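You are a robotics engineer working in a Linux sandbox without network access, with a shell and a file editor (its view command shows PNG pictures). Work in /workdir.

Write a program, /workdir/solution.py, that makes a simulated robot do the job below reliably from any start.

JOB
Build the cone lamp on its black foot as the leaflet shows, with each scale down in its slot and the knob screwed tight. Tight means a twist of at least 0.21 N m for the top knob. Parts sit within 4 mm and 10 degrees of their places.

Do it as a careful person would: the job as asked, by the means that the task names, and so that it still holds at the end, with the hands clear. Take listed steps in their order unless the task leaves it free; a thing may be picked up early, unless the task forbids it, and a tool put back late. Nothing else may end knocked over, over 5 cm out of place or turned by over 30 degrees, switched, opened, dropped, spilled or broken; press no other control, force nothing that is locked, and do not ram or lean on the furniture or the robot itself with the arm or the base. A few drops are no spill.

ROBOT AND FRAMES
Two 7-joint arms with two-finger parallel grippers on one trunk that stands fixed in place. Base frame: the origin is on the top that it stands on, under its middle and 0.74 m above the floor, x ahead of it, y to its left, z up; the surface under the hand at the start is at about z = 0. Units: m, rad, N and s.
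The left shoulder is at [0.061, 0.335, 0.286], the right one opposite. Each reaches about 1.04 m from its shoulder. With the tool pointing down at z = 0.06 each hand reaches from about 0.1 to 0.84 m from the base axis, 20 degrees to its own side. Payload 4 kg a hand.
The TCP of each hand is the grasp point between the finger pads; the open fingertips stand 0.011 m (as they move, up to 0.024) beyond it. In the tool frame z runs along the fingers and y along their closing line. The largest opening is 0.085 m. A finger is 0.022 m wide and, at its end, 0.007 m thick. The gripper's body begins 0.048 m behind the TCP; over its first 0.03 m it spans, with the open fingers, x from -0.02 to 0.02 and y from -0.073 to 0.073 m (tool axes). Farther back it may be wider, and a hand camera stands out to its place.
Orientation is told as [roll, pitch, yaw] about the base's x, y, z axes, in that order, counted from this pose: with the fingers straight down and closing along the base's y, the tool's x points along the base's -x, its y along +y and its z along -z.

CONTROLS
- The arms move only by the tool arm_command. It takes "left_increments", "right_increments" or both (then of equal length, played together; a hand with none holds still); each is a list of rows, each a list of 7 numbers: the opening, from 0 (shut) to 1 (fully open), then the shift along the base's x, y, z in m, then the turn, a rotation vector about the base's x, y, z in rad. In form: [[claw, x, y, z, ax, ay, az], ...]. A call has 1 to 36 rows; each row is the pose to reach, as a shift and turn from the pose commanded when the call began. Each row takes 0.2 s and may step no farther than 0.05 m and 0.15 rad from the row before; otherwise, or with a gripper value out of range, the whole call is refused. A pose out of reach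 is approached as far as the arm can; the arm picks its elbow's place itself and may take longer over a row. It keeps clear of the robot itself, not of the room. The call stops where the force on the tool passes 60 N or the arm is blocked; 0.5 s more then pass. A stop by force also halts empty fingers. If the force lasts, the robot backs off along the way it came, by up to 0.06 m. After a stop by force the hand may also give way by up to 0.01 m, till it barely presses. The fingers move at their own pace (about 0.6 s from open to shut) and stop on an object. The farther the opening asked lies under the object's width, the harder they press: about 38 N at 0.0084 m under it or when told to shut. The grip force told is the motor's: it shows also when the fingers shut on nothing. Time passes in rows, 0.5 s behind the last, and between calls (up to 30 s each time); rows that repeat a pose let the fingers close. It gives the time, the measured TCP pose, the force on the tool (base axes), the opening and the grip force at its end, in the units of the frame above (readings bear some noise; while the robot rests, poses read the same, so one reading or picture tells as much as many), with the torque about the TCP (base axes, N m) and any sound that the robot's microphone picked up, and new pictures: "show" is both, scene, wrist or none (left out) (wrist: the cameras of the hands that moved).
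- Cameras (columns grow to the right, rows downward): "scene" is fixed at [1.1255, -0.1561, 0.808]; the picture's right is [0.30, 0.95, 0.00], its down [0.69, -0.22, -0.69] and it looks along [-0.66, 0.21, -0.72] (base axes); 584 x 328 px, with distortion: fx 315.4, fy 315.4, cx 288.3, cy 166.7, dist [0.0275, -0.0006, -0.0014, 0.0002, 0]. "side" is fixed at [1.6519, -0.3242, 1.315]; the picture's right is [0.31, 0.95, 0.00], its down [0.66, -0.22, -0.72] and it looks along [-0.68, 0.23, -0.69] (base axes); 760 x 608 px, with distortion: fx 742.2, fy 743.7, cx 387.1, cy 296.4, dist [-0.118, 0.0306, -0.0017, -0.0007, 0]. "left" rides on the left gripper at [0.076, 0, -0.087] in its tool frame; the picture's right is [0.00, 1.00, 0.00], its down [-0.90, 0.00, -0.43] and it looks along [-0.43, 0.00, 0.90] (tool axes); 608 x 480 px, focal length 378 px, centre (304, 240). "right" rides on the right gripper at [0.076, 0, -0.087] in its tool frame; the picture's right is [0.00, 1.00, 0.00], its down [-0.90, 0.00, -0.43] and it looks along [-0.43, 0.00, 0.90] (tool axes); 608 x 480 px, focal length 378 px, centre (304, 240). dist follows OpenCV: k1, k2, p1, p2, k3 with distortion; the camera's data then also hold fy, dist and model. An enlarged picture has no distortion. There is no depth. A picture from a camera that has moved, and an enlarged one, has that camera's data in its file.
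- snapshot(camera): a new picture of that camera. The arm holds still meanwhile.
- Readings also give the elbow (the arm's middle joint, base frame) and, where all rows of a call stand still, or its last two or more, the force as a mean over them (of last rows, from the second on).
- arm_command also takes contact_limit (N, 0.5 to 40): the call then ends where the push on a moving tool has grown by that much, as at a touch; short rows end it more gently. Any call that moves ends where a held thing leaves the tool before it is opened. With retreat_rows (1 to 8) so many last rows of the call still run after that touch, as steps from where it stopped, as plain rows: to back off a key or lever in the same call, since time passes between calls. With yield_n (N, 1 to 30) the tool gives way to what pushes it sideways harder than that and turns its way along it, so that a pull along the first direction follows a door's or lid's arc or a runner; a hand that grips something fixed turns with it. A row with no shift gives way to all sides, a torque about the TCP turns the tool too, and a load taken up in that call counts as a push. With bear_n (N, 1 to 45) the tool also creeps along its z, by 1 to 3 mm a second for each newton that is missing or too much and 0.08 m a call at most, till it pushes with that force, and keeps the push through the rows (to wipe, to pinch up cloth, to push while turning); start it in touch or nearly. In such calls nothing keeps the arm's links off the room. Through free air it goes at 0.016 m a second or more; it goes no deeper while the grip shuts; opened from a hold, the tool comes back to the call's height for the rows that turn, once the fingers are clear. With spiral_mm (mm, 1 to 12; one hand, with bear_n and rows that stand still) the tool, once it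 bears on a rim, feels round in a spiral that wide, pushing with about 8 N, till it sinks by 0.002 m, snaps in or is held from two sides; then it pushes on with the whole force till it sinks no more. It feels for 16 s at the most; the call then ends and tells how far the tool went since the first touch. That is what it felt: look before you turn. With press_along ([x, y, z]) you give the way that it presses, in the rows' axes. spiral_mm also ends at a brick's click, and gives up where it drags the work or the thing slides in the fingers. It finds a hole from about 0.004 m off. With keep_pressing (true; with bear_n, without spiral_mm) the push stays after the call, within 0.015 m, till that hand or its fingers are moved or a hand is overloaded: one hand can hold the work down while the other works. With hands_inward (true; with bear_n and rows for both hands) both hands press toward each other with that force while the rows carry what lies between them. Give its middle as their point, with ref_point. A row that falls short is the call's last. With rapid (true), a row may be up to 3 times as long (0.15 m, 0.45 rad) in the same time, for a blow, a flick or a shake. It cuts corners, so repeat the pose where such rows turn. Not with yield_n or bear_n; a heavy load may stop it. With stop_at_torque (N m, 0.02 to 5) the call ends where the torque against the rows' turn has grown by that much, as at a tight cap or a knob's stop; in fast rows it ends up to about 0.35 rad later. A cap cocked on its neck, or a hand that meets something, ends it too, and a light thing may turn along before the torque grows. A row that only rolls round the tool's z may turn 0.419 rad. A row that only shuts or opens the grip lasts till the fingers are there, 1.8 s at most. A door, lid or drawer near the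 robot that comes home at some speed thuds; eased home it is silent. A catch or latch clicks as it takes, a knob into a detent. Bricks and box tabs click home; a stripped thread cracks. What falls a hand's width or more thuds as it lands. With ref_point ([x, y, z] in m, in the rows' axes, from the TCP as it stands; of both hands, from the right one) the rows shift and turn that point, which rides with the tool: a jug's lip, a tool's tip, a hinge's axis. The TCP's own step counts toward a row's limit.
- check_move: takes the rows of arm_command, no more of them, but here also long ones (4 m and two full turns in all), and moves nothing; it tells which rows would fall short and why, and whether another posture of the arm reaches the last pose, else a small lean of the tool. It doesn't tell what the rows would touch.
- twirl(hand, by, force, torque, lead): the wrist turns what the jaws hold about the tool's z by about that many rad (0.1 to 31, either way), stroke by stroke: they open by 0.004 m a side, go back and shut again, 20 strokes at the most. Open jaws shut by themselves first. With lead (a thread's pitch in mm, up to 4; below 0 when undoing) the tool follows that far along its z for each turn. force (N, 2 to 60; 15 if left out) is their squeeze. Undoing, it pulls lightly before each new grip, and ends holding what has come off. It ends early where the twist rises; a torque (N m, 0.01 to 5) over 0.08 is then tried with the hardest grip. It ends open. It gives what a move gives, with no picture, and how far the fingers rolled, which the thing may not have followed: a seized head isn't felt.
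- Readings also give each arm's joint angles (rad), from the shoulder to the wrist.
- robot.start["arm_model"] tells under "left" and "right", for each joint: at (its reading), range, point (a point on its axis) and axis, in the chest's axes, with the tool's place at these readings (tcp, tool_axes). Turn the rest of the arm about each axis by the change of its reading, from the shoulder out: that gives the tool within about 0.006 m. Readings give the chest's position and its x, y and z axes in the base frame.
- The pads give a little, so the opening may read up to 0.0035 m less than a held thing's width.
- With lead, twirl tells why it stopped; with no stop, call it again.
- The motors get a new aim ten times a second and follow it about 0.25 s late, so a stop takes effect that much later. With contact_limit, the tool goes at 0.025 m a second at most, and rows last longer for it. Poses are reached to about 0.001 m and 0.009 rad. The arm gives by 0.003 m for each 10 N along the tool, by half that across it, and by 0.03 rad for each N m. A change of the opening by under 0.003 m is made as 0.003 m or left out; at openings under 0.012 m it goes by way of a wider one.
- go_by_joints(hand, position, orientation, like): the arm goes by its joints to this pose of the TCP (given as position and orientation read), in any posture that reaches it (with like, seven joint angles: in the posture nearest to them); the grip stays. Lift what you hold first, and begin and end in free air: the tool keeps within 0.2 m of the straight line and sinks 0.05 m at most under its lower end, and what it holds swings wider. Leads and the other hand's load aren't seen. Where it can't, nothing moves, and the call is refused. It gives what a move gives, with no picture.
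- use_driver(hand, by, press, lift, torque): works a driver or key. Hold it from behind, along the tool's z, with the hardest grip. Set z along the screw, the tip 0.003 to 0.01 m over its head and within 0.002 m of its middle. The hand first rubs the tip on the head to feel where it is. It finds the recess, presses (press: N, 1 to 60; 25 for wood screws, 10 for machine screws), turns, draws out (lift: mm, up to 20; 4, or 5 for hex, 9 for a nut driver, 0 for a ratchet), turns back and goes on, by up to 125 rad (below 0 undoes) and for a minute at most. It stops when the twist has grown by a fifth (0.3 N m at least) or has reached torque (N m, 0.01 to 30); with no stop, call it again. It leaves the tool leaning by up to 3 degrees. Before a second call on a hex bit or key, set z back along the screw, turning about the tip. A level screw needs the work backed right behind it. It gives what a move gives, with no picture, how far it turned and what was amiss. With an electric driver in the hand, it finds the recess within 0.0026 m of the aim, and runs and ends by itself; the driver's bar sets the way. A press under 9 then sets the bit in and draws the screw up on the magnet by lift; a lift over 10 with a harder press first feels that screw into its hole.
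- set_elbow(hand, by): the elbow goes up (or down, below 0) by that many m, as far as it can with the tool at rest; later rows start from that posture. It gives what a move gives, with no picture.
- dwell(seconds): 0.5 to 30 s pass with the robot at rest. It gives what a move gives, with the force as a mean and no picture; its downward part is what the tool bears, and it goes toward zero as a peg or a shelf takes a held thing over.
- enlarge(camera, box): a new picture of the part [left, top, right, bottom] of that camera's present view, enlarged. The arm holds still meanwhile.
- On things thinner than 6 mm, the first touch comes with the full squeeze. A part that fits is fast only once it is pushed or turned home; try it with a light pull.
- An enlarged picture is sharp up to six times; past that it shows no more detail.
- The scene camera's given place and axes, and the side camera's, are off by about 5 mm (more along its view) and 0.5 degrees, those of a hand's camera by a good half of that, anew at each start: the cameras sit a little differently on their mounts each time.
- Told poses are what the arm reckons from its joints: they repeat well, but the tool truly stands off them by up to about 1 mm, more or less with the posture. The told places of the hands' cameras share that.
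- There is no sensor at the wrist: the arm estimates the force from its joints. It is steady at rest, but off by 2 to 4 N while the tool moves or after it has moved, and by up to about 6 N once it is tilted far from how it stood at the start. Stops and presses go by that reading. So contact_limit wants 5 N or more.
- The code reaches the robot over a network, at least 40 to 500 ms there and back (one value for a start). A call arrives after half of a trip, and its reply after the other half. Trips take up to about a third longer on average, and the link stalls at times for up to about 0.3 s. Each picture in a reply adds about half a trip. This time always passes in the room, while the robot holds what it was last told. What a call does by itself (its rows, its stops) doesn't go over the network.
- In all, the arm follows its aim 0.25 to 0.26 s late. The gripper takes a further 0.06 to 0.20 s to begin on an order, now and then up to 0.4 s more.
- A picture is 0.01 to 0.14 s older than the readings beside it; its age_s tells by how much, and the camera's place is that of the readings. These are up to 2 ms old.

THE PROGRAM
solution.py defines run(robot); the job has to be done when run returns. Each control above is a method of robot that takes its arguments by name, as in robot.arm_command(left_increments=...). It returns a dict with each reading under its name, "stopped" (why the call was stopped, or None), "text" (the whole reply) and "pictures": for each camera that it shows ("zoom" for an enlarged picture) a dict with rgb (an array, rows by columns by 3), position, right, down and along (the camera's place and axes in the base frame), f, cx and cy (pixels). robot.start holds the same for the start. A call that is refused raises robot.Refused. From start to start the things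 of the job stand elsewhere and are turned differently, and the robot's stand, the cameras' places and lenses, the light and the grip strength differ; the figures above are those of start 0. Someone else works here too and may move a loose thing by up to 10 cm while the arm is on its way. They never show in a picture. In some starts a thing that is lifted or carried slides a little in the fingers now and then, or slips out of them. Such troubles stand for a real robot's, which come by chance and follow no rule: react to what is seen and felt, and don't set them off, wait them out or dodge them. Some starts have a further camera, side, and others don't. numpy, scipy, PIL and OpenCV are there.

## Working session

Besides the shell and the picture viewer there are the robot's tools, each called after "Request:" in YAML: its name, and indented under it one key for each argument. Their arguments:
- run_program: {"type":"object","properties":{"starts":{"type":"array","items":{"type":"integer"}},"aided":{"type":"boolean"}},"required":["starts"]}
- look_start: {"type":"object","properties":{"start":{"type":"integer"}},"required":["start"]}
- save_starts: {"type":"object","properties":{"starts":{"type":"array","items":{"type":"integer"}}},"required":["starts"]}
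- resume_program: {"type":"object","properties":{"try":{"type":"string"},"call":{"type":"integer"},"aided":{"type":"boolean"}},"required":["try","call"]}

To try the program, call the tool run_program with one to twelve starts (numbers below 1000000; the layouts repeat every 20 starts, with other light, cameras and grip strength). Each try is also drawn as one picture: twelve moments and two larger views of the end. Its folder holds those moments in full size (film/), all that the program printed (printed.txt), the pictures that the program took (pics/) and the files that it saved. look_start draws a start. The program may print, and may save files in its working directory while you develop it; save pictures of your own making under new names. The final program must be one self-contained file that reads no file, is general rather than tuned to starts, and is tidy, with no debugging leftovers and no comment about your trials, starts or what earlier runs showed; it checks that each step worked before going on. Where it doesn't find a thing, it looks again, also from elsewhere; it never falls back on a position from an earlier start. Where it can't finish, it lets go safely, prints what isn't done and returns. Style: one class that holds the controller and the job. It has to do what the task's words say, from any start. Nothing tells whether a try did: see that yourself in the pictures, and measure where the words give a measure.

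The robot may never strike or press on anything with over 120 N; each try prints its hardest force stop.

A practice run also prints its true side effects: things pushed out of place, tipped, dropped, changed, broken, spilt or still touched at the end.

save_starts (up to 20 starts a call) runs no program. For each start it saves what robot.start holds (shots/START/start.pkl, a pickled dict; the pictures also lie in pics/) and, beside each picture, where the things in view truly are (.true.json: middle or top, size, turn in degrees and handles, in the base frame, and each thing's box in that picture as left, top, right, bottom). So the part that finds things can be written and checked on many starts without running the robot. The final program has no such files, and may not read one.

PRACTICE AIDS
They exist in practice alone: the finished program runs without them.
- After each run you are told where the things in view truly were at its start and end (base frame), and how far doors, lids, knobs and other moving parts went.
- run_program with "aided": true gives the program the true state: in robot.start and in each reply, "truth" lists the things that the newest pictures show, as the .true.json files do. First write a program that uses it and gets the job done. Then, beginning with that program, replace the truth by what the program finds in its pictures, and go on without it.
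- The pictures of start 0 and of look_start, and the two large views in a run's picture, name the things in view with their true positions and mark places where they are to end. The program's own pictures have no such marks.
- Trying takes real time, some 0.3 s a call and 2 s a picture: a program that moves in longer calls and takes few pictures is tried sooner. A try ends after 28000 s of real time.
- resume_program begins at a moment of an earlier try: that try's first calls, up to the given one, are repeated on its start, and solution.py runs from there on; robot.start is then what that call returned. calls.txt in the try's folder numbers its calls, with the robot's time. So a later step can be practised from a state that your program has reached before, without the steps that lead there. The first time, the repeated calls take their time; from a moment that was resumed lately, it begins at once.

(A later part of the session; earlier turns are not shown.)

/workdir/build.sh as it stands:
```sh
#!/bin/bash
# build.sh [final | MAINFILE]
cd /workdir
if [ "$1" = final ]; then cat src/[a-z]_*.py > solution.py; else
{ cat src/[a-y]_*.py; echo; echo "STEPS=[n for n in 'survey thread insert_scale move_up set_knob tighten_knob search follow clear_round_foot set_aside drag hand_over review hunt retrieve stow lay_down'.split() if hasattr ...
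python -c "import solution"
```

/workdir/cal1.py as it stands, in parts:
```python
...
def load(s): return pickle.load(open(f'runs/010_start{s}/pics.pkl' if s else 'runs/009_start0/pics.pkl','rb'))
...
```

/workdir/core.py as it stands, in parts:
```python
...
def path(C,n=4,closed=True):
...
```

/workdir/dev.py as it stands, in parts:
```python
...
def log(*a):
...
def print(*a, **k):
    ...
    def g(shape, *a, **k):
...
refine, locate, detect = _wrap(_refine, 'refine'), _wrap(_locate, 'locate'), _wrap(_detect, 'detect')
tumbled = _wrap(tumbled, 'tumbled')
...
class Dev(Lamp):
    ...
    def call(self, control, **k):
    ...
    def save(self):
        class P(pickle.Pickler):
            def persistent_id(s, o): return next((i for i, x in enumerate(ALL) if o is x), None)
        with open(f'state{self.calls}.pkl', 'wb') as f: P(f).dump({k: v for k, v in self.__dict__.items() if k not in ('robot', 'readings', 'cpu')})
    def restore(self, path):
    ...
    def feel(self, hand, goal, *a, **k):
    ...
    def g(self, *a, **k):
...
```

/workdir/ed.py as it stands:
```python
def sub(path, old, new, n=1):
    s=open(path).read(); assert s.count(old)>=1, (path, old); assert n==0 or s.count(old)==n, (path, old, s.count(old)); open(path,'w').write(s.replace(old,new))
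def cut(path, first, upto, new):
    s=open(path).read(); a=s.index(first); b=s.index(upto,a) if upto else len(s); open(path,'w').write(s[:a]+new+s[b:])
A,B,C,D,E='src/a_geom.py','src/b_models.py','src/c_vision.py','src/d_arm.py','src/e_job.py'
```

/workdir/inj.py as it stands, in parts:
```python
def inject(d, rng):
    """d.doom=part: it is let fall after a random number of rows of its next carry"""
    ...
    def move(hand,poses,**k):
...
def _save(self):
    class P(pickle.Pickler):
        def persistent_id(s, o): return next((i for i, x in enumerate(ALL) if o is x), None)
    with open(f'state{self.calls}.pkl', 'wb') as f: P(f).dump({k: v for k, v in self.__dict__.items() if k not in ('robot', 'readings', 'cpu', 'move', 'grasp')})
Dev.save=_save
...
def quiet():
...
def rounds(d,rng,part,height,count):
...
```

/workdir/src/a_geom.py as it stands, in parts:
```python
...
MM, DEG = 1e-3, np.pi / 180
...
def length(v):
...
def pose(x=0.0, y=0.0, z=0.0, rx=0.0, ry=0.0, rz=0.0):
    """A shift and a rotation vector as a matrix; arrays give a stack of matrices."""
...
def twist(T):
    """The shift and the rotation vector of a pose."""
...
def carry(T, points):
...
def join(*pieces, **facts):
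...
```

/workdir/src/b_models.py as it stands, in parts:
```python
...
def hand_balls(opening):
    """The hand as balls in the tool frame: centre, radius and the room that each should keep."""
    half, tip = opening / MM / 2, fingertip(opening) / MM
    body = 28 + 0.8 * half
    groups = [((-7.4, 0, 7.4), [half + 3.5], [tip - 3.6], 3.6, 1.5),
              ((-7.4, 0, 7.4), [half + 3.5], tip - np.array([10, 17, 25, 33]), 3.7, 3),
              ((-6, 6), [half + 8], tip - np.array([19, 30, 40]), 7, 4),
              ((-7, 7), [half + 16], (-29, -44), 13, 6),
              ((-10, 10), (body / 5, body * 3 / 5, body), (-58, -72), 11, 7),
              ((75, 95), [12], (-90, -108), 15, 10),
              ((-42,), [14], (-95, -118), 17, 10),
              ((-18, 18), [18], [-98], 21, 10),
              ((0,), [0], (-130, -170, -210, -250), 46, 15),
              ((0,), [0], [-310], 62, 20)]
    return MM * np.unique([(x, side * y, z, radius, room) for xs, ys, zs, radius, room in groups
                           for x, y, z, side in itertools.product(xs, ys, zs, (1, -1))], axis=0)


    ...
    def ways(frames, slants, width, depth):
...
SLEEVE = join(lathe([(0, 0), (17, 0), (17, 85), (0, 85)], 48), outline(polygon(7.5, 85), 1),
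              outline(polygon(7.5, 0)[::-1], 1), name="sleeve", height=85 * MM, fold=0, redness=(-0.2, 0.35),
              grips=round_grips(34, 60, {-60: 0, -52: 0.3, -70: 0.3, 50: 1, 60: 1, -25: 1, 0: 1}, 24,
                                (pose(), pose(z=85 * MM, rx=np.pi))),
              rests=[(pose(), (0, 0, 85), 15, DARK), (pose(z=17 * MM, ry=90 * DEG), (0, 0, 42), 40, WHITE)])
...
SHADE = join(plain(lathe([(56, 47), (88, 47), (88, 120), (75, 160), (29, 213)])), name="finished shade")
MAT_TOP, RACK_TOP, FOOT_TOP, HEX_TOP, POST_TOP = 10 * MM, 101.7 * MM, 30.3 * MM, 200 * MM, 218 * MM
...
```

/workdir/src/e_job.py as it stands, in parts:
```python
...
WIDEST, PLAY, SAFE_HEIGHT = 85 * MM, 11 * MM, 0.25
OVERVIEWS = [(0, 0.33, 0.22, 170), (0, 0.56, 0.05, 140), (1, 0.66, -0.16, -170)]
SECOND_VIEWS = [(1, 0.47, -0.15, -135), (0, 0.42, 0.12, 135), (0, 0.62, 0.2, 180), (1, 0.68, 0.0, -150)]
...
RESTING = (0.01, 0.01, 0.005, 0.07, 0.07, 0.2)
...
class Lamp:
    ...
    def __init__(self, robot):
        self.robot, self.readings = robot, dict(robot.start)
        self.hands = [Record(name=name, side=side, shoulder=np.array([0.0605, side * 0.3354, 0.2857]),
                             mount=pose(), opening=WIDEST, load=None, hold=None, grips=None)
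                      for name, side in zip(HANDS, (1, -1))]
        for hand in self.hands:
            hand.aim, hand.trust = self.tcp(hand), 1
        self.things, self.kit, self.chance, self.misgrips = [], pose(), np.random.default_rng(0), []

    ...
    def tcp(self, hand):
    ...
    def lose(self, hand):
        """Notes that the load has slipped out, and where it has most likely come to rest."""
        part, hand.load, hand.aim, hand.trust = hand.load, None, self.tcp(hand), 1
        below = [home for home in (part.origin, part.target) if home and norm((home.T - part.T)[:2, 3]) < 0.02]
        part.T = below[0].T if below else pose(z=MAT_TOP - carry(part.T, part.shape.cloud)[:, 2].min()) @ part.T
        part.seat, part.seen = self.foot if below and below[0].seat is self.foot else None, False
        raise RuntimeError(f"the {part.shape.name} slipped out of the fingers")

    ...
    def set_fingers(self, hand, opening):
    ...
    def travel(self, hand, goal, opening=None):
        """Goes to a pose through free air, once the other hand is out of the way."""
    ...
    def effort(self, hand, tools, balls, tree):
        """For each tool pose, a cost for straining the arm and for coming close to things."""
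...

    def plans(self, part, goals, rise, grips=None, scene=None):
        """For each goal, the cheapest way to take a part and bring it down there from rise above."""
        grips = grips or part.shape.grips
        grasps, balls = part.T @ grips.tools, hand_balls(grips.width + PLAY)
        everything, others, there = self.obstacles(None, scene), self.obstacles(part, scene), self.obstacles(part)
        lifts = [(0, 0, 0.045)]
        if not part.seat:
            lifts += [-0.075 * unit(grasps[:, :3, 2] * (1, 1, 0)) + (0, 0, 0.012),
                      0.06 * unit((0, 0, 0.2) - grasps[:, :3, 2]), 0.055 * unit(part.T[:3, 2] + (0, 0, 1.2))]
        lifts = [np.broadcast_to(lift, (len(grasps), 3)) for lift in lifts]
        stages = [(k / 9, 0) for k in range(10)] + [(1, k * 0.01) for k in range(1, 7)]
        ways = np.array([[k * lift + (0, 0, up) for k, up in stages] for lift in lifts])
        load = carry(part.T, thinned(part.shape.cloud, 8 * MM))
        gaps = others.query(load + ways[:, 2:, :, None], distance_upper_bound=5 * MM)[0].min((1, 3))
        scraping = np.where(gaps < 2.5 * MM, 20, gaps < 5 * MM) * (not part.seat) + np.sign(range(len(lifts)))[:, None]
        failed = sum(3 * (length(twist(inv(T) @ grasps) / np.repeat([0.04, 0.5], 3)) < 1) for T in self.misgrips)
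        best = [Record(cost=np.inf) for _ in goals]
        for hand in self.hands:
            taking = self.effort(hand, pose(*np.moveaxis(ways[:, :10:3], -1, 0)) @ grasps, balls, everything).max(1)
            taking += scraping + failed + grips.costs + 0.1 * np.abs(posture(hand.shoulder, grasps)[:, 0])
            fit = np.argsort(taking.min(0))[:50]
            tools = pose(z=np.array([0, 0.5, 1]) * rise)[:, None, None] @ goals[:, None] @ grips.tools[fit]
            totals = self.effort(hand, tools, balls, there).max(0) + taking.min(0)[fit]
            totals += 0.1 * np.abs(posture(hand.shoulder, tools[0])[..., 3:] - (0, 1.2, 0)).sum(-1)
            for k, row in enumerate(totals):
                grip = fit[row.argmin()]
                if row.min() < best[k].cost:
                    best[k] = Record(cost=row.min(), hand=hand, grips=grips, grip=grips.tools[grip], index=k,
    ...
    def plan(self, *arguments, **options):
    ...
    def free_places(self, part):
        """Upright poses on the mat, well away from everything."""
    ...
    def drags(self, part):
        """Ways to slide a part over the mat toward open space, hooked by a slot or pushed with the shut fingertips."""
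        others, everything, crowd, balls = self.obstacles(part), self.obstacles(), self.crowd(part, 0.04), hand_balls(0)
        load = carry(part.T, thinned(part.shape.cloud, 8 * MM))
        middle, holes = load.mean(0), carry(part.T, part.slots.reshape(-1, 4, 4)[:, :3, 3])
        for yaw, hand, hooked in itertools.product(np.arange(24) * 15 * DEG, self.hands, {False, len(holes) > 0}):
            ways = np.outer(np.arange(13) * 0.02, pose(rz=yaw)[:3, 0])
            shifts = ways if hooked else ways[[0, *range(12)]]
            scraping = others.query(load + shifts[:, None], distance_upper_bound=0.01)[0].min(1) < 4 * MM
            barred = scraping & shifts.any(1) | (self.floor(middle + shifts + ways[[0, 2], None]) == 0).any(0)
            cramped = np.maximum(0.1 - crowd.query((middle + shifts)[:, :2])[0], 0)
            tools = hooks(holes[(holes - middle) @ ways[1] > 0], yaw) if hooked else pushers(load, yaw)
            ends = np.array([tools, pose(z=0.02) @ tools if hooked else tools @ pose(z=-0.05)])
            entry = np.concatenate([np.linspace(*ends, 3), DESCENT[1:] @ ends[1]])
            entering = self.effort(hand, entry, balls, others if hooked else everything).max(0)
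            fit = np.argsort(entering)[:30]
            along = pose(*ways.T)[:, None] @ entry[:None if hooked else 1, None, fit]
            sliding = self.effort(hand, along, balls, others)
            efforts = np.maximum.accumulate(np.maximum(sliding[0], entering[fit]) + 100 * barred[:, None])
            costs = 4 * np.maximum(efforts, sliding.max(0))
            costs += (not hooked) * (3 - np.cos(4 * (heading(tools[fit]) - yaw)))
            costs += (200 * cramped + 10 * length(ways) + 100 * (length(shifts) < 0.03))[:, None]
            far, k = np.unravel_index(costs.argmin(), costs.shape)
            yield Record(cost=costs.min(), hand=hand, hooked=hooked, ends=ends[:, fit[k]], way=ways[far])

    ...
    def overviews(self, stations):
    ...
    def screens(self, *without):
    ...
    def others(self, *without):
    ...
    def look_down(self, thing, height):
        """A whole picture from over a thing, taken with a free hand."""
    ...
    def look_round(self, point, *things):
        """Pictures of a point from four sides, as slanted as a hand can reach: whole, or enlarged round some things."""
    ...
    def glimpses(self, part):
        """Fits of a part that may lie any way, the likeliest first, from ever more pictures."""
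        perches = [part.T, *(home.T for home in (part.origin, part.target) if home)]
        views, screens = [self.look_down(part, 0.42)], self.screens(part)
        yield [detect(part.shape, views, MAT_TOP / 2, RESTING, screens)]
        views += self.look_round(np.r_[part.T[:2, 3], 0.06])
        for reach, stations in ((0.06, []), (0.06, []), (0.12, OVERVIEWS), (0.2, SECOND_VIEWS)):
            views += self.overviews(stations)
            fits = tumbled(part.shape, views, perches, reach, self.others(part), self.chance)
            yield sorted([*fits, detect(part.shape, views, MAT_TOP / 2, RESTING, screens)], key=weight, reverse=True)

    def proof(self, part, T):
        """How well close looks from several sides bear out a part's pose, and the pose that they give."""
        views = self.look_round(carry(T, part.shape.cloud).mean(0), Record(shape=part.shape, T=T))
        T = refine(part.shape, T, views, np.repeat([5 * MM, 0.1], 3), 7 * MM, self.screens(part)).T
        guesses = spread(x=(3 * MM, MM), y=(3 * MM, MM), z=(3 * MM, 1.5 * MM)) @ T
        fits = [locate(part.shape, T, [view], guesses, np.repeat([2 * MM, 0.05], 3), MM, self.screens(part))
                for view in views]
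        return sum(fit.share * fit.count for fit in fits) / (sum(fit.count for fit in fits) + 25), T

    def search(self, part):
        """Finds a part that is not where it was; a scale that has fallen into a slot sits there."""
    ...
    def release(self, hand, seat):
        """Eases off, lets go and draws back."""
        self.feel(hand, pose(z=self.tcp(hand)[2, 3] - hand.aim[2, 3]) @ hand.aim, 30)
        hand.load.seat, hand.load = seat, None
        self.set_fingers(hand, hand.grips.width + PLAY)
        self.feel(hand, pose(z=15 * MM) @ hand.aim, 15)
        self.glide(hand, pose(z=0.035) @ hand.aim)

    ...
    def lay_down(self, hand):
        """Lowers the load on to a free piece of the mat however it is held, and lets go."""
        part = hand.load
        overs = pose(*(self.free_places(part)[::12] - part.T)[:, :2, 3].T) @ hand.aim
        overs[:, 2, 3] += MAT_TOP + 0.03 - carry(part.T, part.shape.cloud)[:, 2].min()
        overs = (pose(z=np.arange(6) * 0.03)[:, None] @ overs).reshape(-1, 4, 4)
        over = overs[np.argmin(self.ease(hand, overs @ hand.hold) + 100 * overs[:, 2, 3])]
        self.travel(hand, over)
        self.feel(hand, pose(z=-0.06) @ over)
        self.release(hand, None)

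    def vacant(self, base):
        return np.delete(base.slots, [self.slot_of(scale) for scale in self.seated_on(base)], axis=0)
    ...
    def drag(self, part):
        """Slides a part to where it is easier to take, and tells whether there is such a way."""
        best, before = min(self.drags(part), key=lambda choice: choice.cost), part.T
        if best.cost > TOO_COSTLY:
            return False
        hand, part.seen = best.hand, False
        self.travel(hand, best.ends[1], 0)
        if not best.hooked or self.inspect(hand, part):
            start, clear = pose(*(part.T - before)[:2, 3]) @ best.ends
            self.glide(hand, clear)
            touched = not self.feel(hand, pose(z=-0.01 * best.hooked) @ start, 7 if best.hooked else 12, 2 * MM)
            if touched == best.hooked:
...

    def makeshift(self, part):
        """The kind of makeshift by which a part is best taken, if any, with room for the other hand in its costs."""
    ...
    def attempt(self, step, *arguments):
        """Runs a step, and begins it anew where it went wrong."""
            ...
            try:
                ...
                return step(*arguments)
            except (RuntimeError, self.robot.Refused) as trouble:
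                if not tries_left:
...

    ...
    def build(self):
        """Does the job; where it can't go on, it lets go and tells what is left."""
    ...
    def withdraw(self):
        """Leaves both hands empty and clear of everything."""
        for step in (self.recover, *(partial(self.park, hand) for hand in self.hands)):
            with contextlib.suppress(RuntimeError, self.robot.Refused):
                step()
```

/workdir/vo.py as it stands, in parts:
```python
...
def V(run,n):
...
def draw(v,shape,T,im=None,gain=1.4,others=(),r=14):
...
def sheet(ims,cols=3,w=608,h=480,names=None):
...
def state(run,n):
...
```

```bash
cd /workdir && grep -A24 '^Traceback' runs/047_start120/log.txt | grep -vE '^\s+[~^]+$' | tail -12| cut -c1-170; grep -A14 '^DROP small ring \[439.5' runs/047_start120/log.txt | cut -c1-150; awk '/proof small ring \[464.8/,/^DROP small ring \[437.5/' runs/047_start122/log.txt | grep -vE 'locate|refine' | cut -c1-180 | head -70; python - <<'E'
from PIL import Image
import glob,pickle,numpy as np
W=Image.new('RGB',(1500,800))
for i,(r,n) in enumerate([(132,77),(132,78),(133,96),(120,87),(137,126),(137,128)]):
    im=Image.fromarray((255*(pickle.load(open(f'runs/047_start{r}/v{n}.pkl','rb'))['rgb']/255.)**0.7).astype(np.uint8)); im.thumbnail((500,400)); W.paste(im,(i%3*500,i//3*400))
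W.save('v/a.png')
E
```

```text
    log('ROUND',part.shape.name,k); d.armed=True; d.attempt(again); log('RECOVERED')
  File "solution.py", line 1498, in attempt
    return step(*arguments)
  File "solution.py", line 1820, in again
    d.make_reachable(part, d.foot.T@places, rise)
  File "solution.py", line 1512, in make_reachable
    self.set_aside(part)
  File "solution.py", line 1782, in g
    return getattr(Lamp, name)(self, *a, **k)
  File "solution.py", line 1414, in set_aside
    elif cost < 10 or not self.drag(part):
  File "solution.py", line 1782, in g
DROP small ring [439.5 -28.8 232. ] yaw 75.0 lean 0.3 kit [[  0.3 -39.7 232. ]]
  SAY Trying again: the small ring slipped out of the fingers.
search small ring #602 t=926 cpu=35
follow foot #602 t=926 cpu=35
    locate foot v84 [-0.1  0.3 -0.  -0.   0.  -0.6] share 0.69 n 128
    detect small ring v85 [559.7  35.7   4.7] yaw 50.8 lean 0.3 share 0.07 n 132
    tumbled small ring v89 [655.  27.  24.] [-145.  -67.   10.] weight 0.27 share 0.34 n 583
    detect small ring v89 [438.9 184.4   2.7] yaw 65.8 lean 7.3 share 0.26 n 499
    refine small ring v93 [  1.9  -0.9   9.2   1.3 -21.2  -1.9] share 0.27 n 671
    locate small ring v90 [-0.2 -0.2  3.   1.1 -5.6  0.1] share 0.62 n 204
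    locate small ring v91 [-3.1  1.9  2.2 -0.1 -0.   0. ] share 0.00 n 57
    locate small ring v92 [-1.5 -0.2  0.5  0.4 -1.4 -0. ] share 0.81 n 169
    locate small ring v93 [ 2.8  0.5  1.7 -0.7 -1.1 -0.9] share 0.10 n 204
   proof small ring [659.7  33.   28.9] yaw 148.6 lean 88.6 kit [[112.1 159.7  28.9]] moved 9.5 0.43
    tumbled small ring v89 [543. 169.  25.] [ 131.    7. -118.] weight 0.25 share 0.35 n 382
   proof small ring [464.8 105.   28.4] yaw 103.6 lean 46.2 kit [[-75.2  73.1  28.4]] moved 1.2 0.82
   plan small ring at [464.8 105.   28.4] yaw 103.6 lean 46.2: right cost 7.7 tool lean 22 lift [ 0.  0. 45.] posture [-0.4  1.3  1.5]
    feel #562 True off [-0.2  0.7  0.5] F [-0.2  1.5  3.9] M [-2.4  0.8  0.4]
    grip True w 57.2 f 26.9 F [-0.2  1.5  4.1]
    feel #564 True off [-0.3  0.7  0.6] F [-0.7  1.6 -1.8] M [-4.2  0.  -1.7]
lay_down  #565 t=1161 cpu=40
      #569 arm_command stopped in row 10 (right hand): touch []
    feel #569 False off [ 0.  -0.3 29.6] F [1.7 1.9 0. ] M [-4.7  3.  -0.8]
    feel #570 True off [0.2 0.  0.8] F [ 1.5  1.9 -0.1] M [-4.6  3.1 -0.7]
    feel #572 True off [-0.1  0.   0.6] F [ 0.2  1.  -1. ] M [-4.8  0.3 -0.6]
RECOVERED
ROUND small ring 1
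   plan small ring at [ 594.5 -155.7   30.7] yaw 103.6 lean 46.0: right cost 1.8 tool lean 23 lift [ 0.  0. 45.] posture [ 0.6  0.8 -0.5]
search small ring #577 t=1188 cpu=41
    detect small ring v82 [ 593.8 -157.6   13.8] yaw 2.5 lean 0.7 share 0.87 n 204
   proof small ring [ 593.9 -157.1    7.9] yaw 2.7 lean 0.3 kit [[201.3 -21.4   7.9]] moved 5.9 0.90
    feel #612 True off [-0.   0.2 -0. ] F [-1.9  1.2  2.7] M [-3.  -1.2  1.8]
    grip True w 56.0 f 22.1 F [-1.   1.1  0.5]
    feel #614 True off [-0.2 -0.1  0. ] F [-0.1 -0.4 -1.5] M [-0.3 -1.4 -0.5]
      #616 arm_command stopped in row 7 (right hand): the held thing left the tool; the commanded pose is now the measured one ['heard: thud']
  SAY Trying again: the small ring slipped out of the fingers.
search small ring #616 t=1268 cpu=43
      #617 arm_command stopped in row 1 (right hand): the held thing left the tool; the commanded pose is now the measured one []
  SAY Trying again: the right hand was stopped on its way.
search small ring #617 t=1269 cpu=43
    detect small ring v88 [ 599.8 -159.6   13.8] yaw 3.3 lean 0.1 share 0.89 n 204
   proof small ring [ 599.7 -159.1    8. ] yaw 3.9 lean 0.8 kit [[206.9 -18.7   8. ]] moved 5.8 0.90
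   plan small ring at [ 599.7 -159.1    8. ] yaw 3.9 lean 0.8: right cost 0.0 tool lean 1 lift [ 0.  0. 45.] posture [ 0.   0.9 -1.3]
    feel #652 True off [-0.   0.3 -0.7] F [-0.4  1.4  0.2] M [-2.4 -0.4  1.1]
    grip True w 56.0 f 21.6 F [-0.3  1.3  2.9]
    feel #654 True off [ 0.2 -0.   0. ] F [ 0.   1.7 -2.7] M [-4.  -1.2 -1.7]
DROP small ring [ 594.  -155.5  192.3] yaw -44.8 lean 0.2 kit [[200.2 -20.1 192.3]]
      #659 arm_command  ['heard: thud']
  SAY Trying again: the small ring slipped out of the fingers.
search small ring #659 t=1358 cpu=45
    detect small ring v94 [ 592.7 -155.6   13.3] yaw 74.8 lean 0.8 share 0.89 n 204
   proof small ring [ 592.5 -154.9    8.2] yaw 75.9 lean 0.3 kit [[198.7 -20.8   8.2]] moved 5.1 0.90
   plan small ring at [ 592.5 -154.9    8.2] yaw 75.9 lean 0.3: right cost 0.1 tool lean 0 lift [ 0.  0. 45.] posture [-0.   0.8 -0.5]
    feel #696 True off [-0.3  0.2 -0.3] F [-0.3  3.1  1.6] M [-4.1 -0.9  1.2]
    grip True w 56.0 f 21.9 F [-1.   2.   0.4]
    feel #698 True off [ 0.3 -0.3  0.5] F [-1.8  1.2 -0.5] M [-0.7 -2.7 -0.3]
    feel #705 True off [0.3 0.3 3.4] F [0.8 0.  7. ] M [-2.8  4.   1.1]
    feel #706 True off [0.3 0.3 0. ] F [2.2 0.8 3.3] M [-1.9  2.9  1.1]
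    feel #708 True off [0.6 0.2 0.5] F [-2.   1.1 -1.2] M [-2.  -3.3 -0.7]
RECOVERED
ROUND small ring 2
   plan small ring at [611.1  40.1  10.4] yaw -15.0 lean 0.1: left cost 0.1 tool lean 0 lift [ 0.  0. 45.] posture [0.  1.  0.8]
    feel #718 True off [ 0.2  0.2 -0.1] F [-0.3  0.4  2.1] M [ 1.3 -0.4 -1.4]
    grip True w 56.0 f 22.0 F [-0.5  0.6  2. ]
    feel #720 True off [0.6 0.3 0.6] F [1.1 0.4 0.8] M [ 1.6  1.8 -2.5]
  SAY Trying again: the small ring slipped out of the fingers.
search small ring #721 t=1489 cpu=49
      #722 arm_command stopped in row 1 (left hand): the held thing left the tool; the commanded pose is now the measured one []
  SAY Trying again: the left hand was stopped on its way.
search small ring #722 t=1490 cpu=49
    detect small ring v102 [599.5  39.8   9.9] yaw 105.0 lean 0.3 share 1.00 n 204
   proof small ring [599.8  39.1   8.9] yaw 104.8 lean 0.7 kit [[ 67.  121.8   8.9]] moved 1.2 0.94
   plan small ring at [599.8  39.1   8.9] yaw 104.8 lean 0.7: left cost 0.1 tool lean 1 lift [ 0.  0. 45.] posture [-0.   1.   0.8]
    feel #759 True off [-0.1  0.2 -0.4] F [ 0.2 -0.2  1.7] M [ 2.3  0.4 -0.9]
    grip True w 56.0 f 21.9 F [ 0.3 -0.2  1.9]
    feel #761 True off [-0.2  0.1  0.5] F [ 0.2 -0.4  1.2] M [ 1.1  0.2 -1.3]
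DROP small ring [437.5  51.6 232.4] yaw 135.3 lean 0.2 kit [[-56.8  16.1 232.4]]
```

View /workdir/v/a.png

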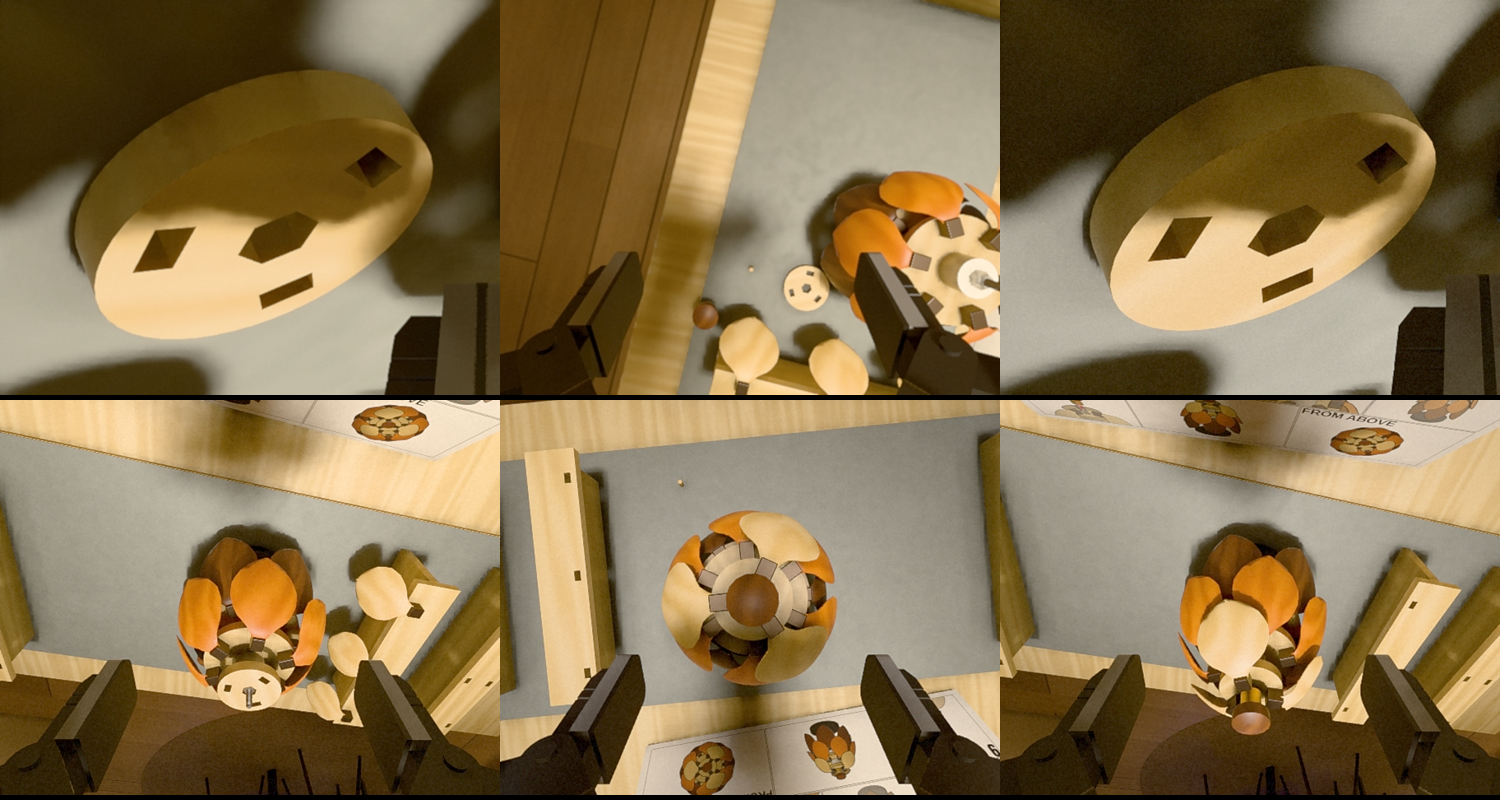

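```bash
cd /workdir && cat > e44.py <<'E'
from ed import *
sub(E,'''        views, screens = [self.look_down(part, 0.42)], self.screens(part)
        yield [detect(part.shape, views, MAT_TOP / 2, RESTING, screens)]
        views += self.look_round(np.r_[part.T[:2, 3], 0.06])
        for reach, stations in ((0.06, []), (0.06, []), (0.12, OVERVIEWS), (0.2, SECOND_VIEWS)):
            views += self.overviews(stations)
            fits = tumbled(part.shape, views, perches, reach, self.others(part), self.chance)
            yield sorted([*fits, detect(part.shape, views, MAT_TOP / 2, RESTING, screens)], key=weight, reverse=True)
''','''        views, screens = [self.look_down(part, 0.42)], self.screens(part)
        for reach, stations in ((0, []), (0.06, []), (0.06, []), (0.12, OVERVIEWS), (0.2, SECOND_VIEWS)):
            views += self.overviews(stations)
            fits = tumbled(part.shape, views, perches, reach, self.others(part), self.chance) if reach else []
            fits += [refine(part.shape, T, views, RESTING, 4 * MM, screens) for T in perches]
            yield sorted([*fits, detect(part.shape, views, MAT_TOP / 2, RESTING, screens)], key=weight, reverse=True)
            if not reach:
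                views += self.look_round(np.r_[part.T[:2, 3], max(part.T[2, 3], 0.12) / 2])
''')
sub(E,'''        return sum(fit.share * fit.count for fit in fits) / (sum(fit.count for fit in fits) + 25), T
''','''        shares, counts = np.array([(0.2, 25), *((fit.share, fit.count) for fit in fits)]).T
        return np.exp(np.average(np.log(shares + 0.05), weights=counts)) - 0.05, T
''')
sub(E,'holes[(holes - middle) @ ways[1] > 0]','holes[(holes - holes.mean(0)) @ ways[1] > -1e-9]')
sub(E,'''        raise RuntimeError(f"the {part.shape.name} slipped out of the fingers")''','''        self.set_fingers(hand, hand.grips.width + PLAY)
        raise RuntimeError(f"the {part.shape.name} slipped out of the fingers")''')
sub(E,'''        self.feel(hand, pose(z=-0.06) @ over)
        self.release(hand, None)
''','''        self.feel(hand, pose(z=-0.06) @ over)
        part.seen = False
        self.release(hand, None)
''')
sub(E,'''        self.robot, self.readings = robot, dict(robot.start)
''','''        self.robot, self.readings, self.troubles = robot, dict(robot.start), (RuntimeError, ValueError, robot.Refused)
''')
sub(E,'except (RuntimeError, self.robot.Refused) as trouble','except self.troubles as trouble',2)
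sub(E,'contextlib.suppress(RuntimeError, self.robot.Refused)','contextlib.suppress(*self.troubles)')
sub('dev.py',"('robot', 'readings', 'cpu')","('robot', 'readings', 'cpu', 'troubles')")
for f in ('inj.py','x9.py','x10.py'): sub(f,"'cpu', 'move'","'cpu', 'troubles', 'move'")
E
python e44.py; cat > x11.py <<'E'
def MAIN(d):
    L=d.hands[0]; L.opening=0
    builtins.print(d.readings['left_position'],d.readings['left_force'],d.readings['left_joint angles'])
    for k in range(13):
        d.move(L,(pose(z=-2*MM)@L.aim)[None]); builtins.print(d.readings['left_position'],d.readings['left_force'],d.readings['left_wrist_torque'])
        if norm(d.readings['left_force'])>15: break
    d.call('enlarge',camera='scene',box=[260,60,480,240]); d.call('snapshot',camera='left')
E
./build.sh x11.py; awk '{ if (length($0)>120) print FILENAME": "FNR }' src/*.py
```

```text
(no output)
```

Request:
resume_program:
  try: "047_start132"
  call: 555

```text
start 132: the program ran to its end; ended at 930 s after 14 calls; force stops 0; side effects: lamp small is still touched; picture: runs/048_start132/film.png
truly, at the start (base frame, m): light sleeve middle [0.599, 0.026, 0.052], turned -148.0 degrees; large lamp ring middle [0.65, -0.081, 0.029], turned 117.0 degrees; large veneer scale middle [0.708, -0.171, 0.069], turned 135.0 degrees; large veneer scale middle [0.637, -0.241, 0.069], turned 135.0 degrees; large veneer scale middle [0.567, -0.312, 0.069], turned 135.0 degrees; large veneer scale middle [0.756, -0.218, 0.069], turned -45.0 degrees; large veneer scale middle [0.685, -0.289, 0.069], turned -45.0 degrees; large veneer scale middle [0.614, -0.36, 0.069], turned -45.0 degrees; medium lamp ring middle [0.547, -0.176, 0.027], turned -60.0 degrees; medium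 veneer scale middle [0.245, 0.293, 0.078], turned 135.0 degrees; medium veneer scale middle [0.174, 0.222, 0.078], turned 135.0 degrees; medium veneer scale middle [0.103, 0.151, 0.078], turned 135.0 degrees; medium veneer scale middle [0.3, 0.237, 0.078], turned -45.0 degrees; medium veneer scale middle [0.229, 0.167, 0.078], turned -45.0 degrees; medium veneer scale middle [0.159, 0.096, 0.078], turned -45.0 degrees; small lamp ring middle [0.513, 0.046, 0.014], turned 135.0 degrees
truly, at the end (base frame, m): light sleeve middle [0.404, -0.064, 0.072], turned -179.0 degrees; large lamp ring middle [0.403, -0.063, 0.134], turned -165.0 degrees; large veneer scale middle [0.342, -0.08, 0.092], turned -165.0 degrees; large veneer scale middle [0.358, -0.019, 0.092], turned 135.0 degrees; large veneer scale middle [0.449, -0.108, 0.092], turned -45.0 degrees; large veneer scale middle [0.387, -0.125, 0.092], turned -106.0 degrees; large veneer scale middle [0.42, -0.002, 0.092], turned 75.0 degrees; large veneer scale middle [0.465, -0.047, 0.092], turned 15.0 degrees; medium lamp ring middle [0.403, -0.064, 0.172], turned -45.0 degrees; medium veneer scale middle [0.461, -0.079, 0.141], turned -14.0 degrees; medium veneer scale middle [0.389, -0.007, 0.141], turned 105.0 degrees; medium veneer scale middle [0.361, -0.105, 0.141], turned -135.0 degrees; medium veneer scale middle [0.347, -0.048, 0.141], turned 163.0 degrees; medium veneer scale middle [0.445, -0.022, 0.141], turned 45.0 degrees; medium veneer scale middle [0.419, -0.121, 0.141], turned -75.0 degrees; small lamp ring middle [0.542, -0.042, 0.014], turned 133.0 degrees
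[0.4199, 0.0473, 0.0658] [-1.0, -1.3, 0.1] [0.019, 0.897, -0.274, 1.74, -0.684, 0.92, 0.049]
[0.4198, 0.0469, 0.0639] [-1.0, -1.8, 0.9] [0.3, 0.06, 0.15]
[0.4198, 0.0466, 0.0618] [-0.3, -1.7, 0.3] [0.27, 0.16, 0.02]
[0.4207, 0.0471, 0.0606] [1.4, -2.5, 0.8] [0.19, 0.39, -0.02]
[0.421, 0.0468, 0.0589] [2.9, -2.3, 2.9] [0.34, 0.31, -0.26]
[0.4214, 0.0464, 0.0576] [3.1, -2.3, 3.6] [0.44, 0.25, -0.17]
[0.4215, 0.0467, 0.0572] [3.2, -3.3, 6.1] [0.72, 0.27, -0.17]
[0.4218, 0.046, 0.0549] [3.7, -3.7, 6.8] [0.82, 0.36, -0.24]
[0.4221, 0.0459, 0.0541] [4.1, -4.2, 9.3] [1.03, 0.37, -0.26]
[0.4231, 0.0457, 0.0516] [5.1, -4.5, 9.3] [0.95, 0.3, -0.39]
[0.4231, 0.0455, 0.0511] [5.1, -4.6, 10.8] [1.09, 0.28, -0.43]
[0.4235, 0.0452, 0.0491] [4.9, -4.7, 12.0] [1.26, 0.16, -0.36]
[0.4236, 0.0448, 0.0479] [6.3, -6.0, 12.8] [1.31, 0.31, -0.54]
```

```bash
cd /workdir && cat > t31.py <<'E'
from vo import *
import re
n=int(re.search(r'drag small ring #(\d+)',open('runs/047_start132/log.txt').read())[1]); d=state('047_start132',n)
v=V('047_start132',77); T=v.tcp.copy(); T[:3,3]=(0.4207,0.0471,0.0606)
print(T.round(2)); B=hand_balls(0)
F=np.array([6.3+1,-6+1.8,12.8-.9]); M=np.array([1.31-.3,.31-.06,-.54-.15])
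for s in d.scales[2]+[d.racks[2]]:
    P=carry(s.T,s.shape.cloud); Q=carry(inv(T),P); g=length(Q[:,None]-B[:,:3])-B[:,3]; i,j=np.unravel_index(g.argmin(),g.shape)
    e=length(np.cross(P-T[:3,3],F)-M); k=e.argmin()
    print('gap',g.min()*1000,Q[i]*1000,B[j]*1000,'| by torque',e[k],Q[k]*1000,g[k].min()*1000)
print('F tool',F@T[:3,:3])
v=V('047_start132',78); im=None
for s in d.scales[2]: im=draw(v,s.shape,s.T,im)
fs=sorted(glob.glob('runs/048_start132/pics/*.png'))[-2:]
sheet([im]+[np.array(Image.open(f).convert('RGB')) for f in fs if 'zoom' in f],2,700,560)
E
python t31.py
```

```text
[[ 0.86  0.36 -0.36  0.42]
 [ 0.08 -0.79 -0.61  0.05]
 [-0.5   0.5  -0.7   0.06]
 [ 0.    0.    0.    1.  ]]
gap 121.41374138145729 [-126.21  -11.01   59.05] [-7.4 -3.5 20.9  3.6  1.5] | by torque 2.493408537612254 [-130.24  -13.41   52.34] 123.5879435800281
gap 48.97200999823392 [-60.23 -41.23  -9.75] [ -7. -16. -29.  13.   6.] | by torque 1.0628846195910544 [-64.26 -43.63 -16.46] 51.80156854042031
gap 15.881246426316126 [-14.15 -54.14 -53.31] [-10. -28. -58.  11.   7.] | by torque 0.13251822371616676 [ -9.22 -56.89 -61.35] 18.09140073978147
gap 43.02453986499369 [-36.28 -78.22 -86.21] [-18. -18. -98.  21.  10.] | by torque 0.1629835784947221 [ -13.76 -134.61  -13.49] 104.593691284351
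F tool [-0.05 11.91 -8.41]
```

View /workdir/v/a.png

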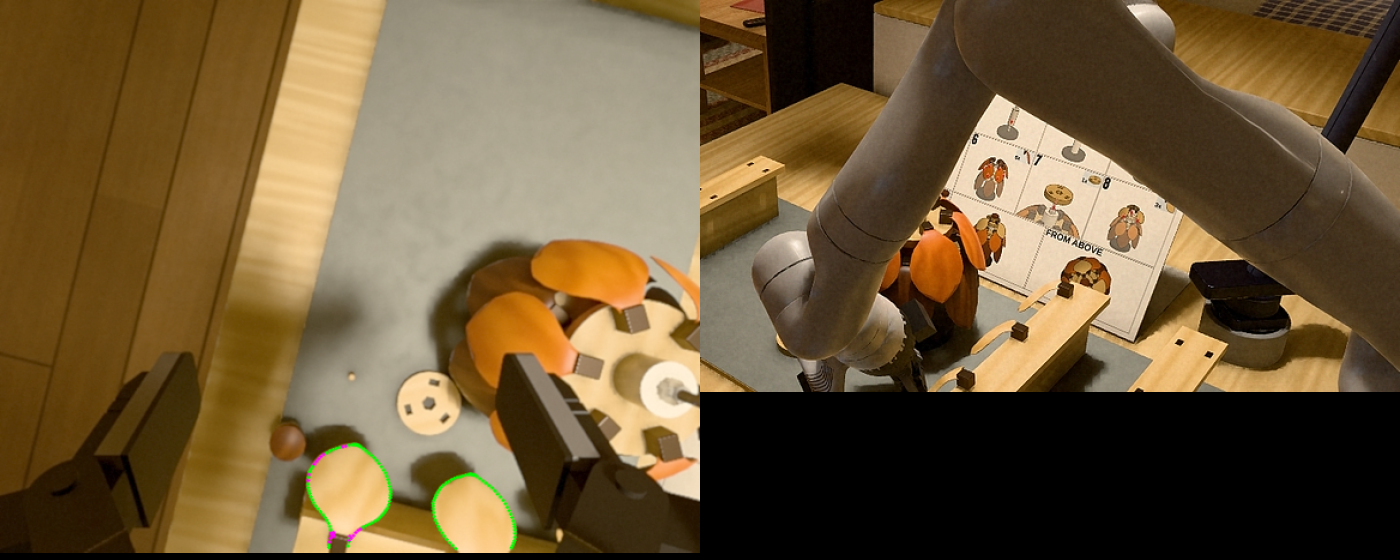

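```bash
cd /workdir; cp -r src src_047 && cat > e45.py <<'E'
from ed import *
sub(B,'''    body = 28 + 0.8 * half
    groups = [((-7.4''','''    body, swing = 28 + 0.8 * half, 0.58 - np.arcsin((half - 5.7) / 57.5)
    outer_link = np.linspace((30.6 + 31.7 * np.cos(swing), 31.7 * np.sin(swing) - 83.5), (half + 25, tip - 51), 5)
    groups = [*(((-7, 7), [y], [z], 7, 5) for y, z in outer_link),
              ((-7.4''')
E
python e45.py; cat > t32.py <<'E'
from vo import *
import re,time, multiprocessing as mp
runs={}
for f in sorted(glob.glob('runs/0[234]*/log.txt')):
    m=re.search(r'clear_round_foot  #(\d+)',open(f).read()); r=f.split('/')[1]
    if m and int(r[:3])>=32 and os.path.exists(f'runs/{r}/state{m[1]}.pkl'): runs[int(r.split('start')[1])%20]=(r,int(m[1]))
def job(k):
    d=state(*runs[k]); out=f'{k:2d} {runs[k][0]:13s}'
    goals=d.foot.T@pose(z=POST_TOP,rz=np.arange(12)*30*DEG)
    later=[t for t in d.things if t is not d.sleeve and t is not d.rings[0]]+[Record(shape=SHADE,T=d.foot.T)]
    for part in (*d.rings[1:],d.knob):
        c=d.plan(part,goals,.01,scene=later).cost; out+=f' | {part.shape.name[:5]} {c:.1f}'
        if c>5:
            c=d.plan(part,d.free_places(part),.03).cost; out+=f' aside {c:.1f}'
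            if c>10:
                b=min(d.drags(part),key=lambda c:c.cost); out+=f' ms {bool(d.makeshift(part))} drag {b.cost:.1f} {b.hooked} {(b.way@d.kit[:3,:3]*1000).round()[:2]}'
    out+=f' | sleeve {d.plan(d.sleeve,np.concatenate([goals,goals@pose(z=SLEEVE.height,rx=np.pi)]),.01).cost:.1f} large {d.plan(d.rings[0],goals,.01,scene=d.others(d.sleeve)).cost:.1f}'
    return out
if __name__=='__main__':
    with mp.Pool(os.cpu_count()) as p: print('\n'.join(p.map(job,sorted(runs),1)))
E
time python t32.py
```

```text
 0 047_start120  | mediu 0.1 | small 0.0 | knob 87.9 aside 0.1 | sleeve 0.4 large 0.3
 1 034_start41   | mediu 0.1 | small 0.1 | knob 0.1 | sleeve 0.4 large 0.3
 2 047_start122  | mediu 0.1 | small 0.0 | knob 4.7 | sleeve 0.4 large 0.3
 3 034_start43   | mediu 0.1 | small 0.0 | knob 0.2 | sleeve 0.4 large 0.3
 4 047_start124  | mediu 0.1 | small 0.0 | knob 1.1 | sleeve 0.4 large 0.3
 5 034_start45   | mediu 0.1 | small 2.2 | knob 64.3 aside 0.1 | sleeve 0.7 large 0.3
 6 036_start66   | mediu 0.1 | small 1.2 | knob 0.0 | sleeve 0.7 large 0.3
 7 047_start127  | mediu 0.1 | small 1.2 | knob 0.4 | sleeve 0.5 large 0.3
 8 034_start48   | mediu 0.1 | small 0.0 | knob 0.1 | sleeve 0.4 large 0.3
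 9 037_start69   | mediu 0.1 | small 0.8 | knob 68.1 aside 0.1 | sleeve 0.4 large 0.3
10 037_start70   | mediu 0.1 | small 0.0 | knob 1.2 | sleeve 0.4 large 0.3
11 047_start131  | mediu 0.2 | small 0.1 | knob 2.7 | sleeve 0.4 large 0.3
12 047_start132  | mediu 0.1 | small 0.4 | knob 1.2 | sleeve 0.4 large 0.3
13 047_start133  | mediu 0.1 | small 89.7 aside 5.8 | knob 1173.4 aside 1173.4 ms True drag 402.6 False [43. 42.] | sleeve 0.3 large 0.3
14 037_start74   | mediu 1.8 | small 0.0 | knob 1.1 | sleeve 0.4 large 0.3
16 034_start56   | mediu 0.1 | small 0.0 | knob 0.0 | sleeve 0.4 large 0.3
17 047_start137  | mediu 0.1 | small 94.5 aside 66.4 ms False drag 17.5 True [ 31. 116.] | knob 0.1 | sleeve 0.4 large 0.3
18 034_start58   | mediu 0.1 | small 2.3 | knob 2.2 | sleeve 0.4 large 0.3
19 040_start119  | mediu 0.1 | small 0.0 | knob 2.1 | sleeve 0.6 large 0.3
real	0m42.091s
user	1m15.500s
sys	0m1.398s
```

```bash
cd /workdir && cat > e46.py <<'E'
from ed import *
sub(E,'''        failed = sum(3 * (length(twist(inv(T) @ grasps) / np.repeat([0.04, 0.5], 3)) < 1) for T in self.misgrips)
''','')
sub(E,"            taking += scraping + failed + grips.costs + 0.1","            taking += scraping + self.doubt(grasps) + grips.costs + 0.1")
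sub(E,'''    def plans(self, part''','''    def doubt(self, tools):
        """For each tool pose, a cost for being like those that have just been tried in vain."""
        return sum(3 * (length(twist(inv(T) @ tools) / np.repeat([0.04, 0.5], 3)) < 1) for T in self.misgrips)

    def plans(self, part''')
sub(E,"            entering = self.effort(hand, entry, balls, others if hooked else everything).max(0)","            entering = self.effort(hand, entry, balls, others if hooked else everything).max(0) + self.doubt(tools)")
sub(E,'''        self.travel(hand, best.ends[1], 0)
''','''        self.misgrips.append(best.ends[0])
        self.travel(hand, best.ends[1], 0)
''')
sub(E,'''        views, screens = [self.look_down(part, 0.42)], self.screens(part)
''','''        if part.target and part.target.seat is self.foot:
            perches.append(pose(z=HEX_TOP - part.target.T[2, 3]) @ part.target.T)
        views, screens = [self.look_down(part, 0.42)], self.screens(part)
''')
E
python e46.py; n=$(grep -m1 -oP 'drag small ring #\K\d+' runs/047_start132/log.txt); echo $n; { cat inj.py; cat <<E
def MAIN(d):
    quiet(); d.restore('/workdir/runs/047_start132/state$n.pkl')
    rng=np.random.default_rng(1); inject(d,rng)
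    try:
        rounds(d,rng,d.rings[2],.19,4); d.attempt(d.thread,d.rings[2])
    except RuntimeError as e: log('GIVEUP',e); builtins.print('giveup',e)
    d.withdraw()
E
} > x12.py; ./build.sh x12.py
```

```text
550
```

Request:
resume_program:
  try: "047_start132"
  call: 550

```text
start 132: the program ran to its end; ended at 1619 s after 383 calls; force stops 0; side effects: none; picture: runs/049_start132/film.png
truly, at the start (base frame, m): light sleeve middle [0.599, 0.026, 0.052], turned -148.0 degrees; large lamp ring middle [0.65, -0.081, 0.029], turned 117.0 degrees; large veneer scale middle [0.708, -0.171, 0.069], turned 135.0 degrees; large veneer scale middle [0.637, -0.241, 0.069], turned 135.0 degrees; large veneer scale middle [0.567, -0.312, 0.069], turned 135.0 degrees; large veneer scale middle [0.756, -0.218, 0.069], turned -45.0 degrees; large veneer scale middle [0.685, -0.289, 0.069], turned -45.0 degrees; large veneer scale middle [0.614, -0.36, 0.069], turned -45.0 degrees; medium lamp ring middle [0.547, -0.176, 0.027], turned -60.0 degrees; medium veneer scale middle [0.245, 0.293, 0.078], turned 135.0 degrees; medium veneer scale middle [0.174, 0.222, 0.078], turned 135.0 degrees; medium veneer scale middle [0.103, 0.151, 0.078], turned 135.0 degrees; medium veneer scale middle [0.3, 0.237, 0.078], turned -45.0 degrees; medium veneer scale middle [0.229, 0.167, 0.078], turned -45.0 degrees; medium veneer scale middle [0.159, 0.096, 0.078], turned -45.0 degrees; small lamp ring middle [0.513, 0.046, 0.014], turned 135.0 degrees
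truly, at the end (base frame, m): light sleeve middle [0.404, -0.064, 0.072], turned -179.0 degrees; large lamp ring middle [0.404, -0.064, 0.134], turned -165.0 degrees; large veneer scale middle [0.342, -0.08, 0.092], turned -165.0 degrees; large veneer scale middle [0.359, -0.019, 0.092], turned 135.0 degrees; large veneer scale middle [0.449, -0.108, 0.092], turned -45.0 degrees; large veneer scale middle [0.387, -0.125, 0.092], turned -106.0 degrees; large veneer scale middle [0.42, -0.002, 0.092], turned 75.0 degrees; large veneer scale middle [0.465, -0.047, 0.092], turned 15.0 degrees; medium lamp ring middle [0.404, -0.064, 0.172], turned -46.0 degrees; medium veneer scale middle [0.461, -0.08, 0.141], turned -15.0 degrees; medium veneer scale middle [0.389, -0.006, 0.141], turned 105.0 degrees; medium veneer scale middle [0.362, -0.106, 0.141], turned -135.0 degrees; medium veneer scale middle [0.347, -0.048, 0.141], turned 164.0 degrees; medium veneer scale middle [0.446, -0.022, 0.141], turned 44.0 degrees; medium veneer scale middle [0.419, -0.121, 0.141], turned -75.0 degrees; small lamp ring middle [0.404, -0.064, 0.194], turned -105.0 degrees
```

```bash
cd /workdir && cat > sm.sh <<'E'
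#!/bin/bash
# sm.sh RUN [lines]: short story of each try of a run
for f in /workdir/runs/$1*/log.txt; do echo "== $(basename $(dirname $f))"; grep -E '^(DROP|GIVE|   drags|   proof|  SAY|hand_over|lay_down|end|Trace)|passed its limit' $f | grep -v slipped | sed -E 's/\[[-0-9. ]+\] yaw [-0-9.]+ //; s/ +/ /g; s/SAY Trying again/AGAIN/' | uniq | cut -c1-120 | head -${2:-16}; done
E
chmod +x sm.sh; ./sm.sh 049 40
```

```text
== 049_start132
 drags small ring kit [[-81.1 40. 9.2]] cost 4.1 left hooked True way [99.1 98.9 0. ] lean 35
 proof small ring lean 0.3 kit [[82.6 73.7 9.4]] moved 4.5 0.89
DROP small ring lean 16.6 kit [[ 44.4 -48.3 249.4]]
 proof small ring lean 0.7 kit [[149.3 -51.3 9. ]] moved 3.1 0.89
DROP small ring lean 2.8 kit [[-12.2 74.2 251.2]]
 proof small ring lean 0.8 kit [[-11.7 65.3 9.9]] moved 5.1 0.85
DROP small ring lean 0.2 kit [[-56. 15.7 231.3]]
 proof small ring lean 0.8 kit [[-87. 51.5 8.7]] moved 5.3 0.86
 drags small ring kit [[-87. 51.5 8.7]] cost 3.2 left hooked True way [212.5 56.8 0. ] lean 35
 proof small ring lean 0.3 kit [[53.6 86.1 9.1]] moved 3.0 0.89
DROP small ring lean 0.4 kit [[ 1.5 -37.5 231.3]]
 proof small ring lean 0.8 kit [[ 14.5 130.9 9.2]] moved 5.4 0.87
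end #933 t=1619 cpu=57
```

```bash
cd /workdir; { cat inj.py; cat <<'E'
def MAIN(d):
    quiet(); rng=np.random.default_rng(int(d.robot.start['pictures']['left']['rgb'].astype(int).sum())); inject(d,rng)
    plain=d.grasp
    def grasp(hand,part,*a):
        r=plain(hand,part,*a); d.doom=None
        if r and rng.random()<(0.65 if part is d.knob else 0.13 if 'scale' in part.shape.name else 0.3): d.doom=part; d.rows=int(rng.integers(4,40))
        return r
    d.__dict__['grasp']=grasp
    d.build()
E
} > x13.py; ./build.sh x13.py
```

```text
(no output)
```

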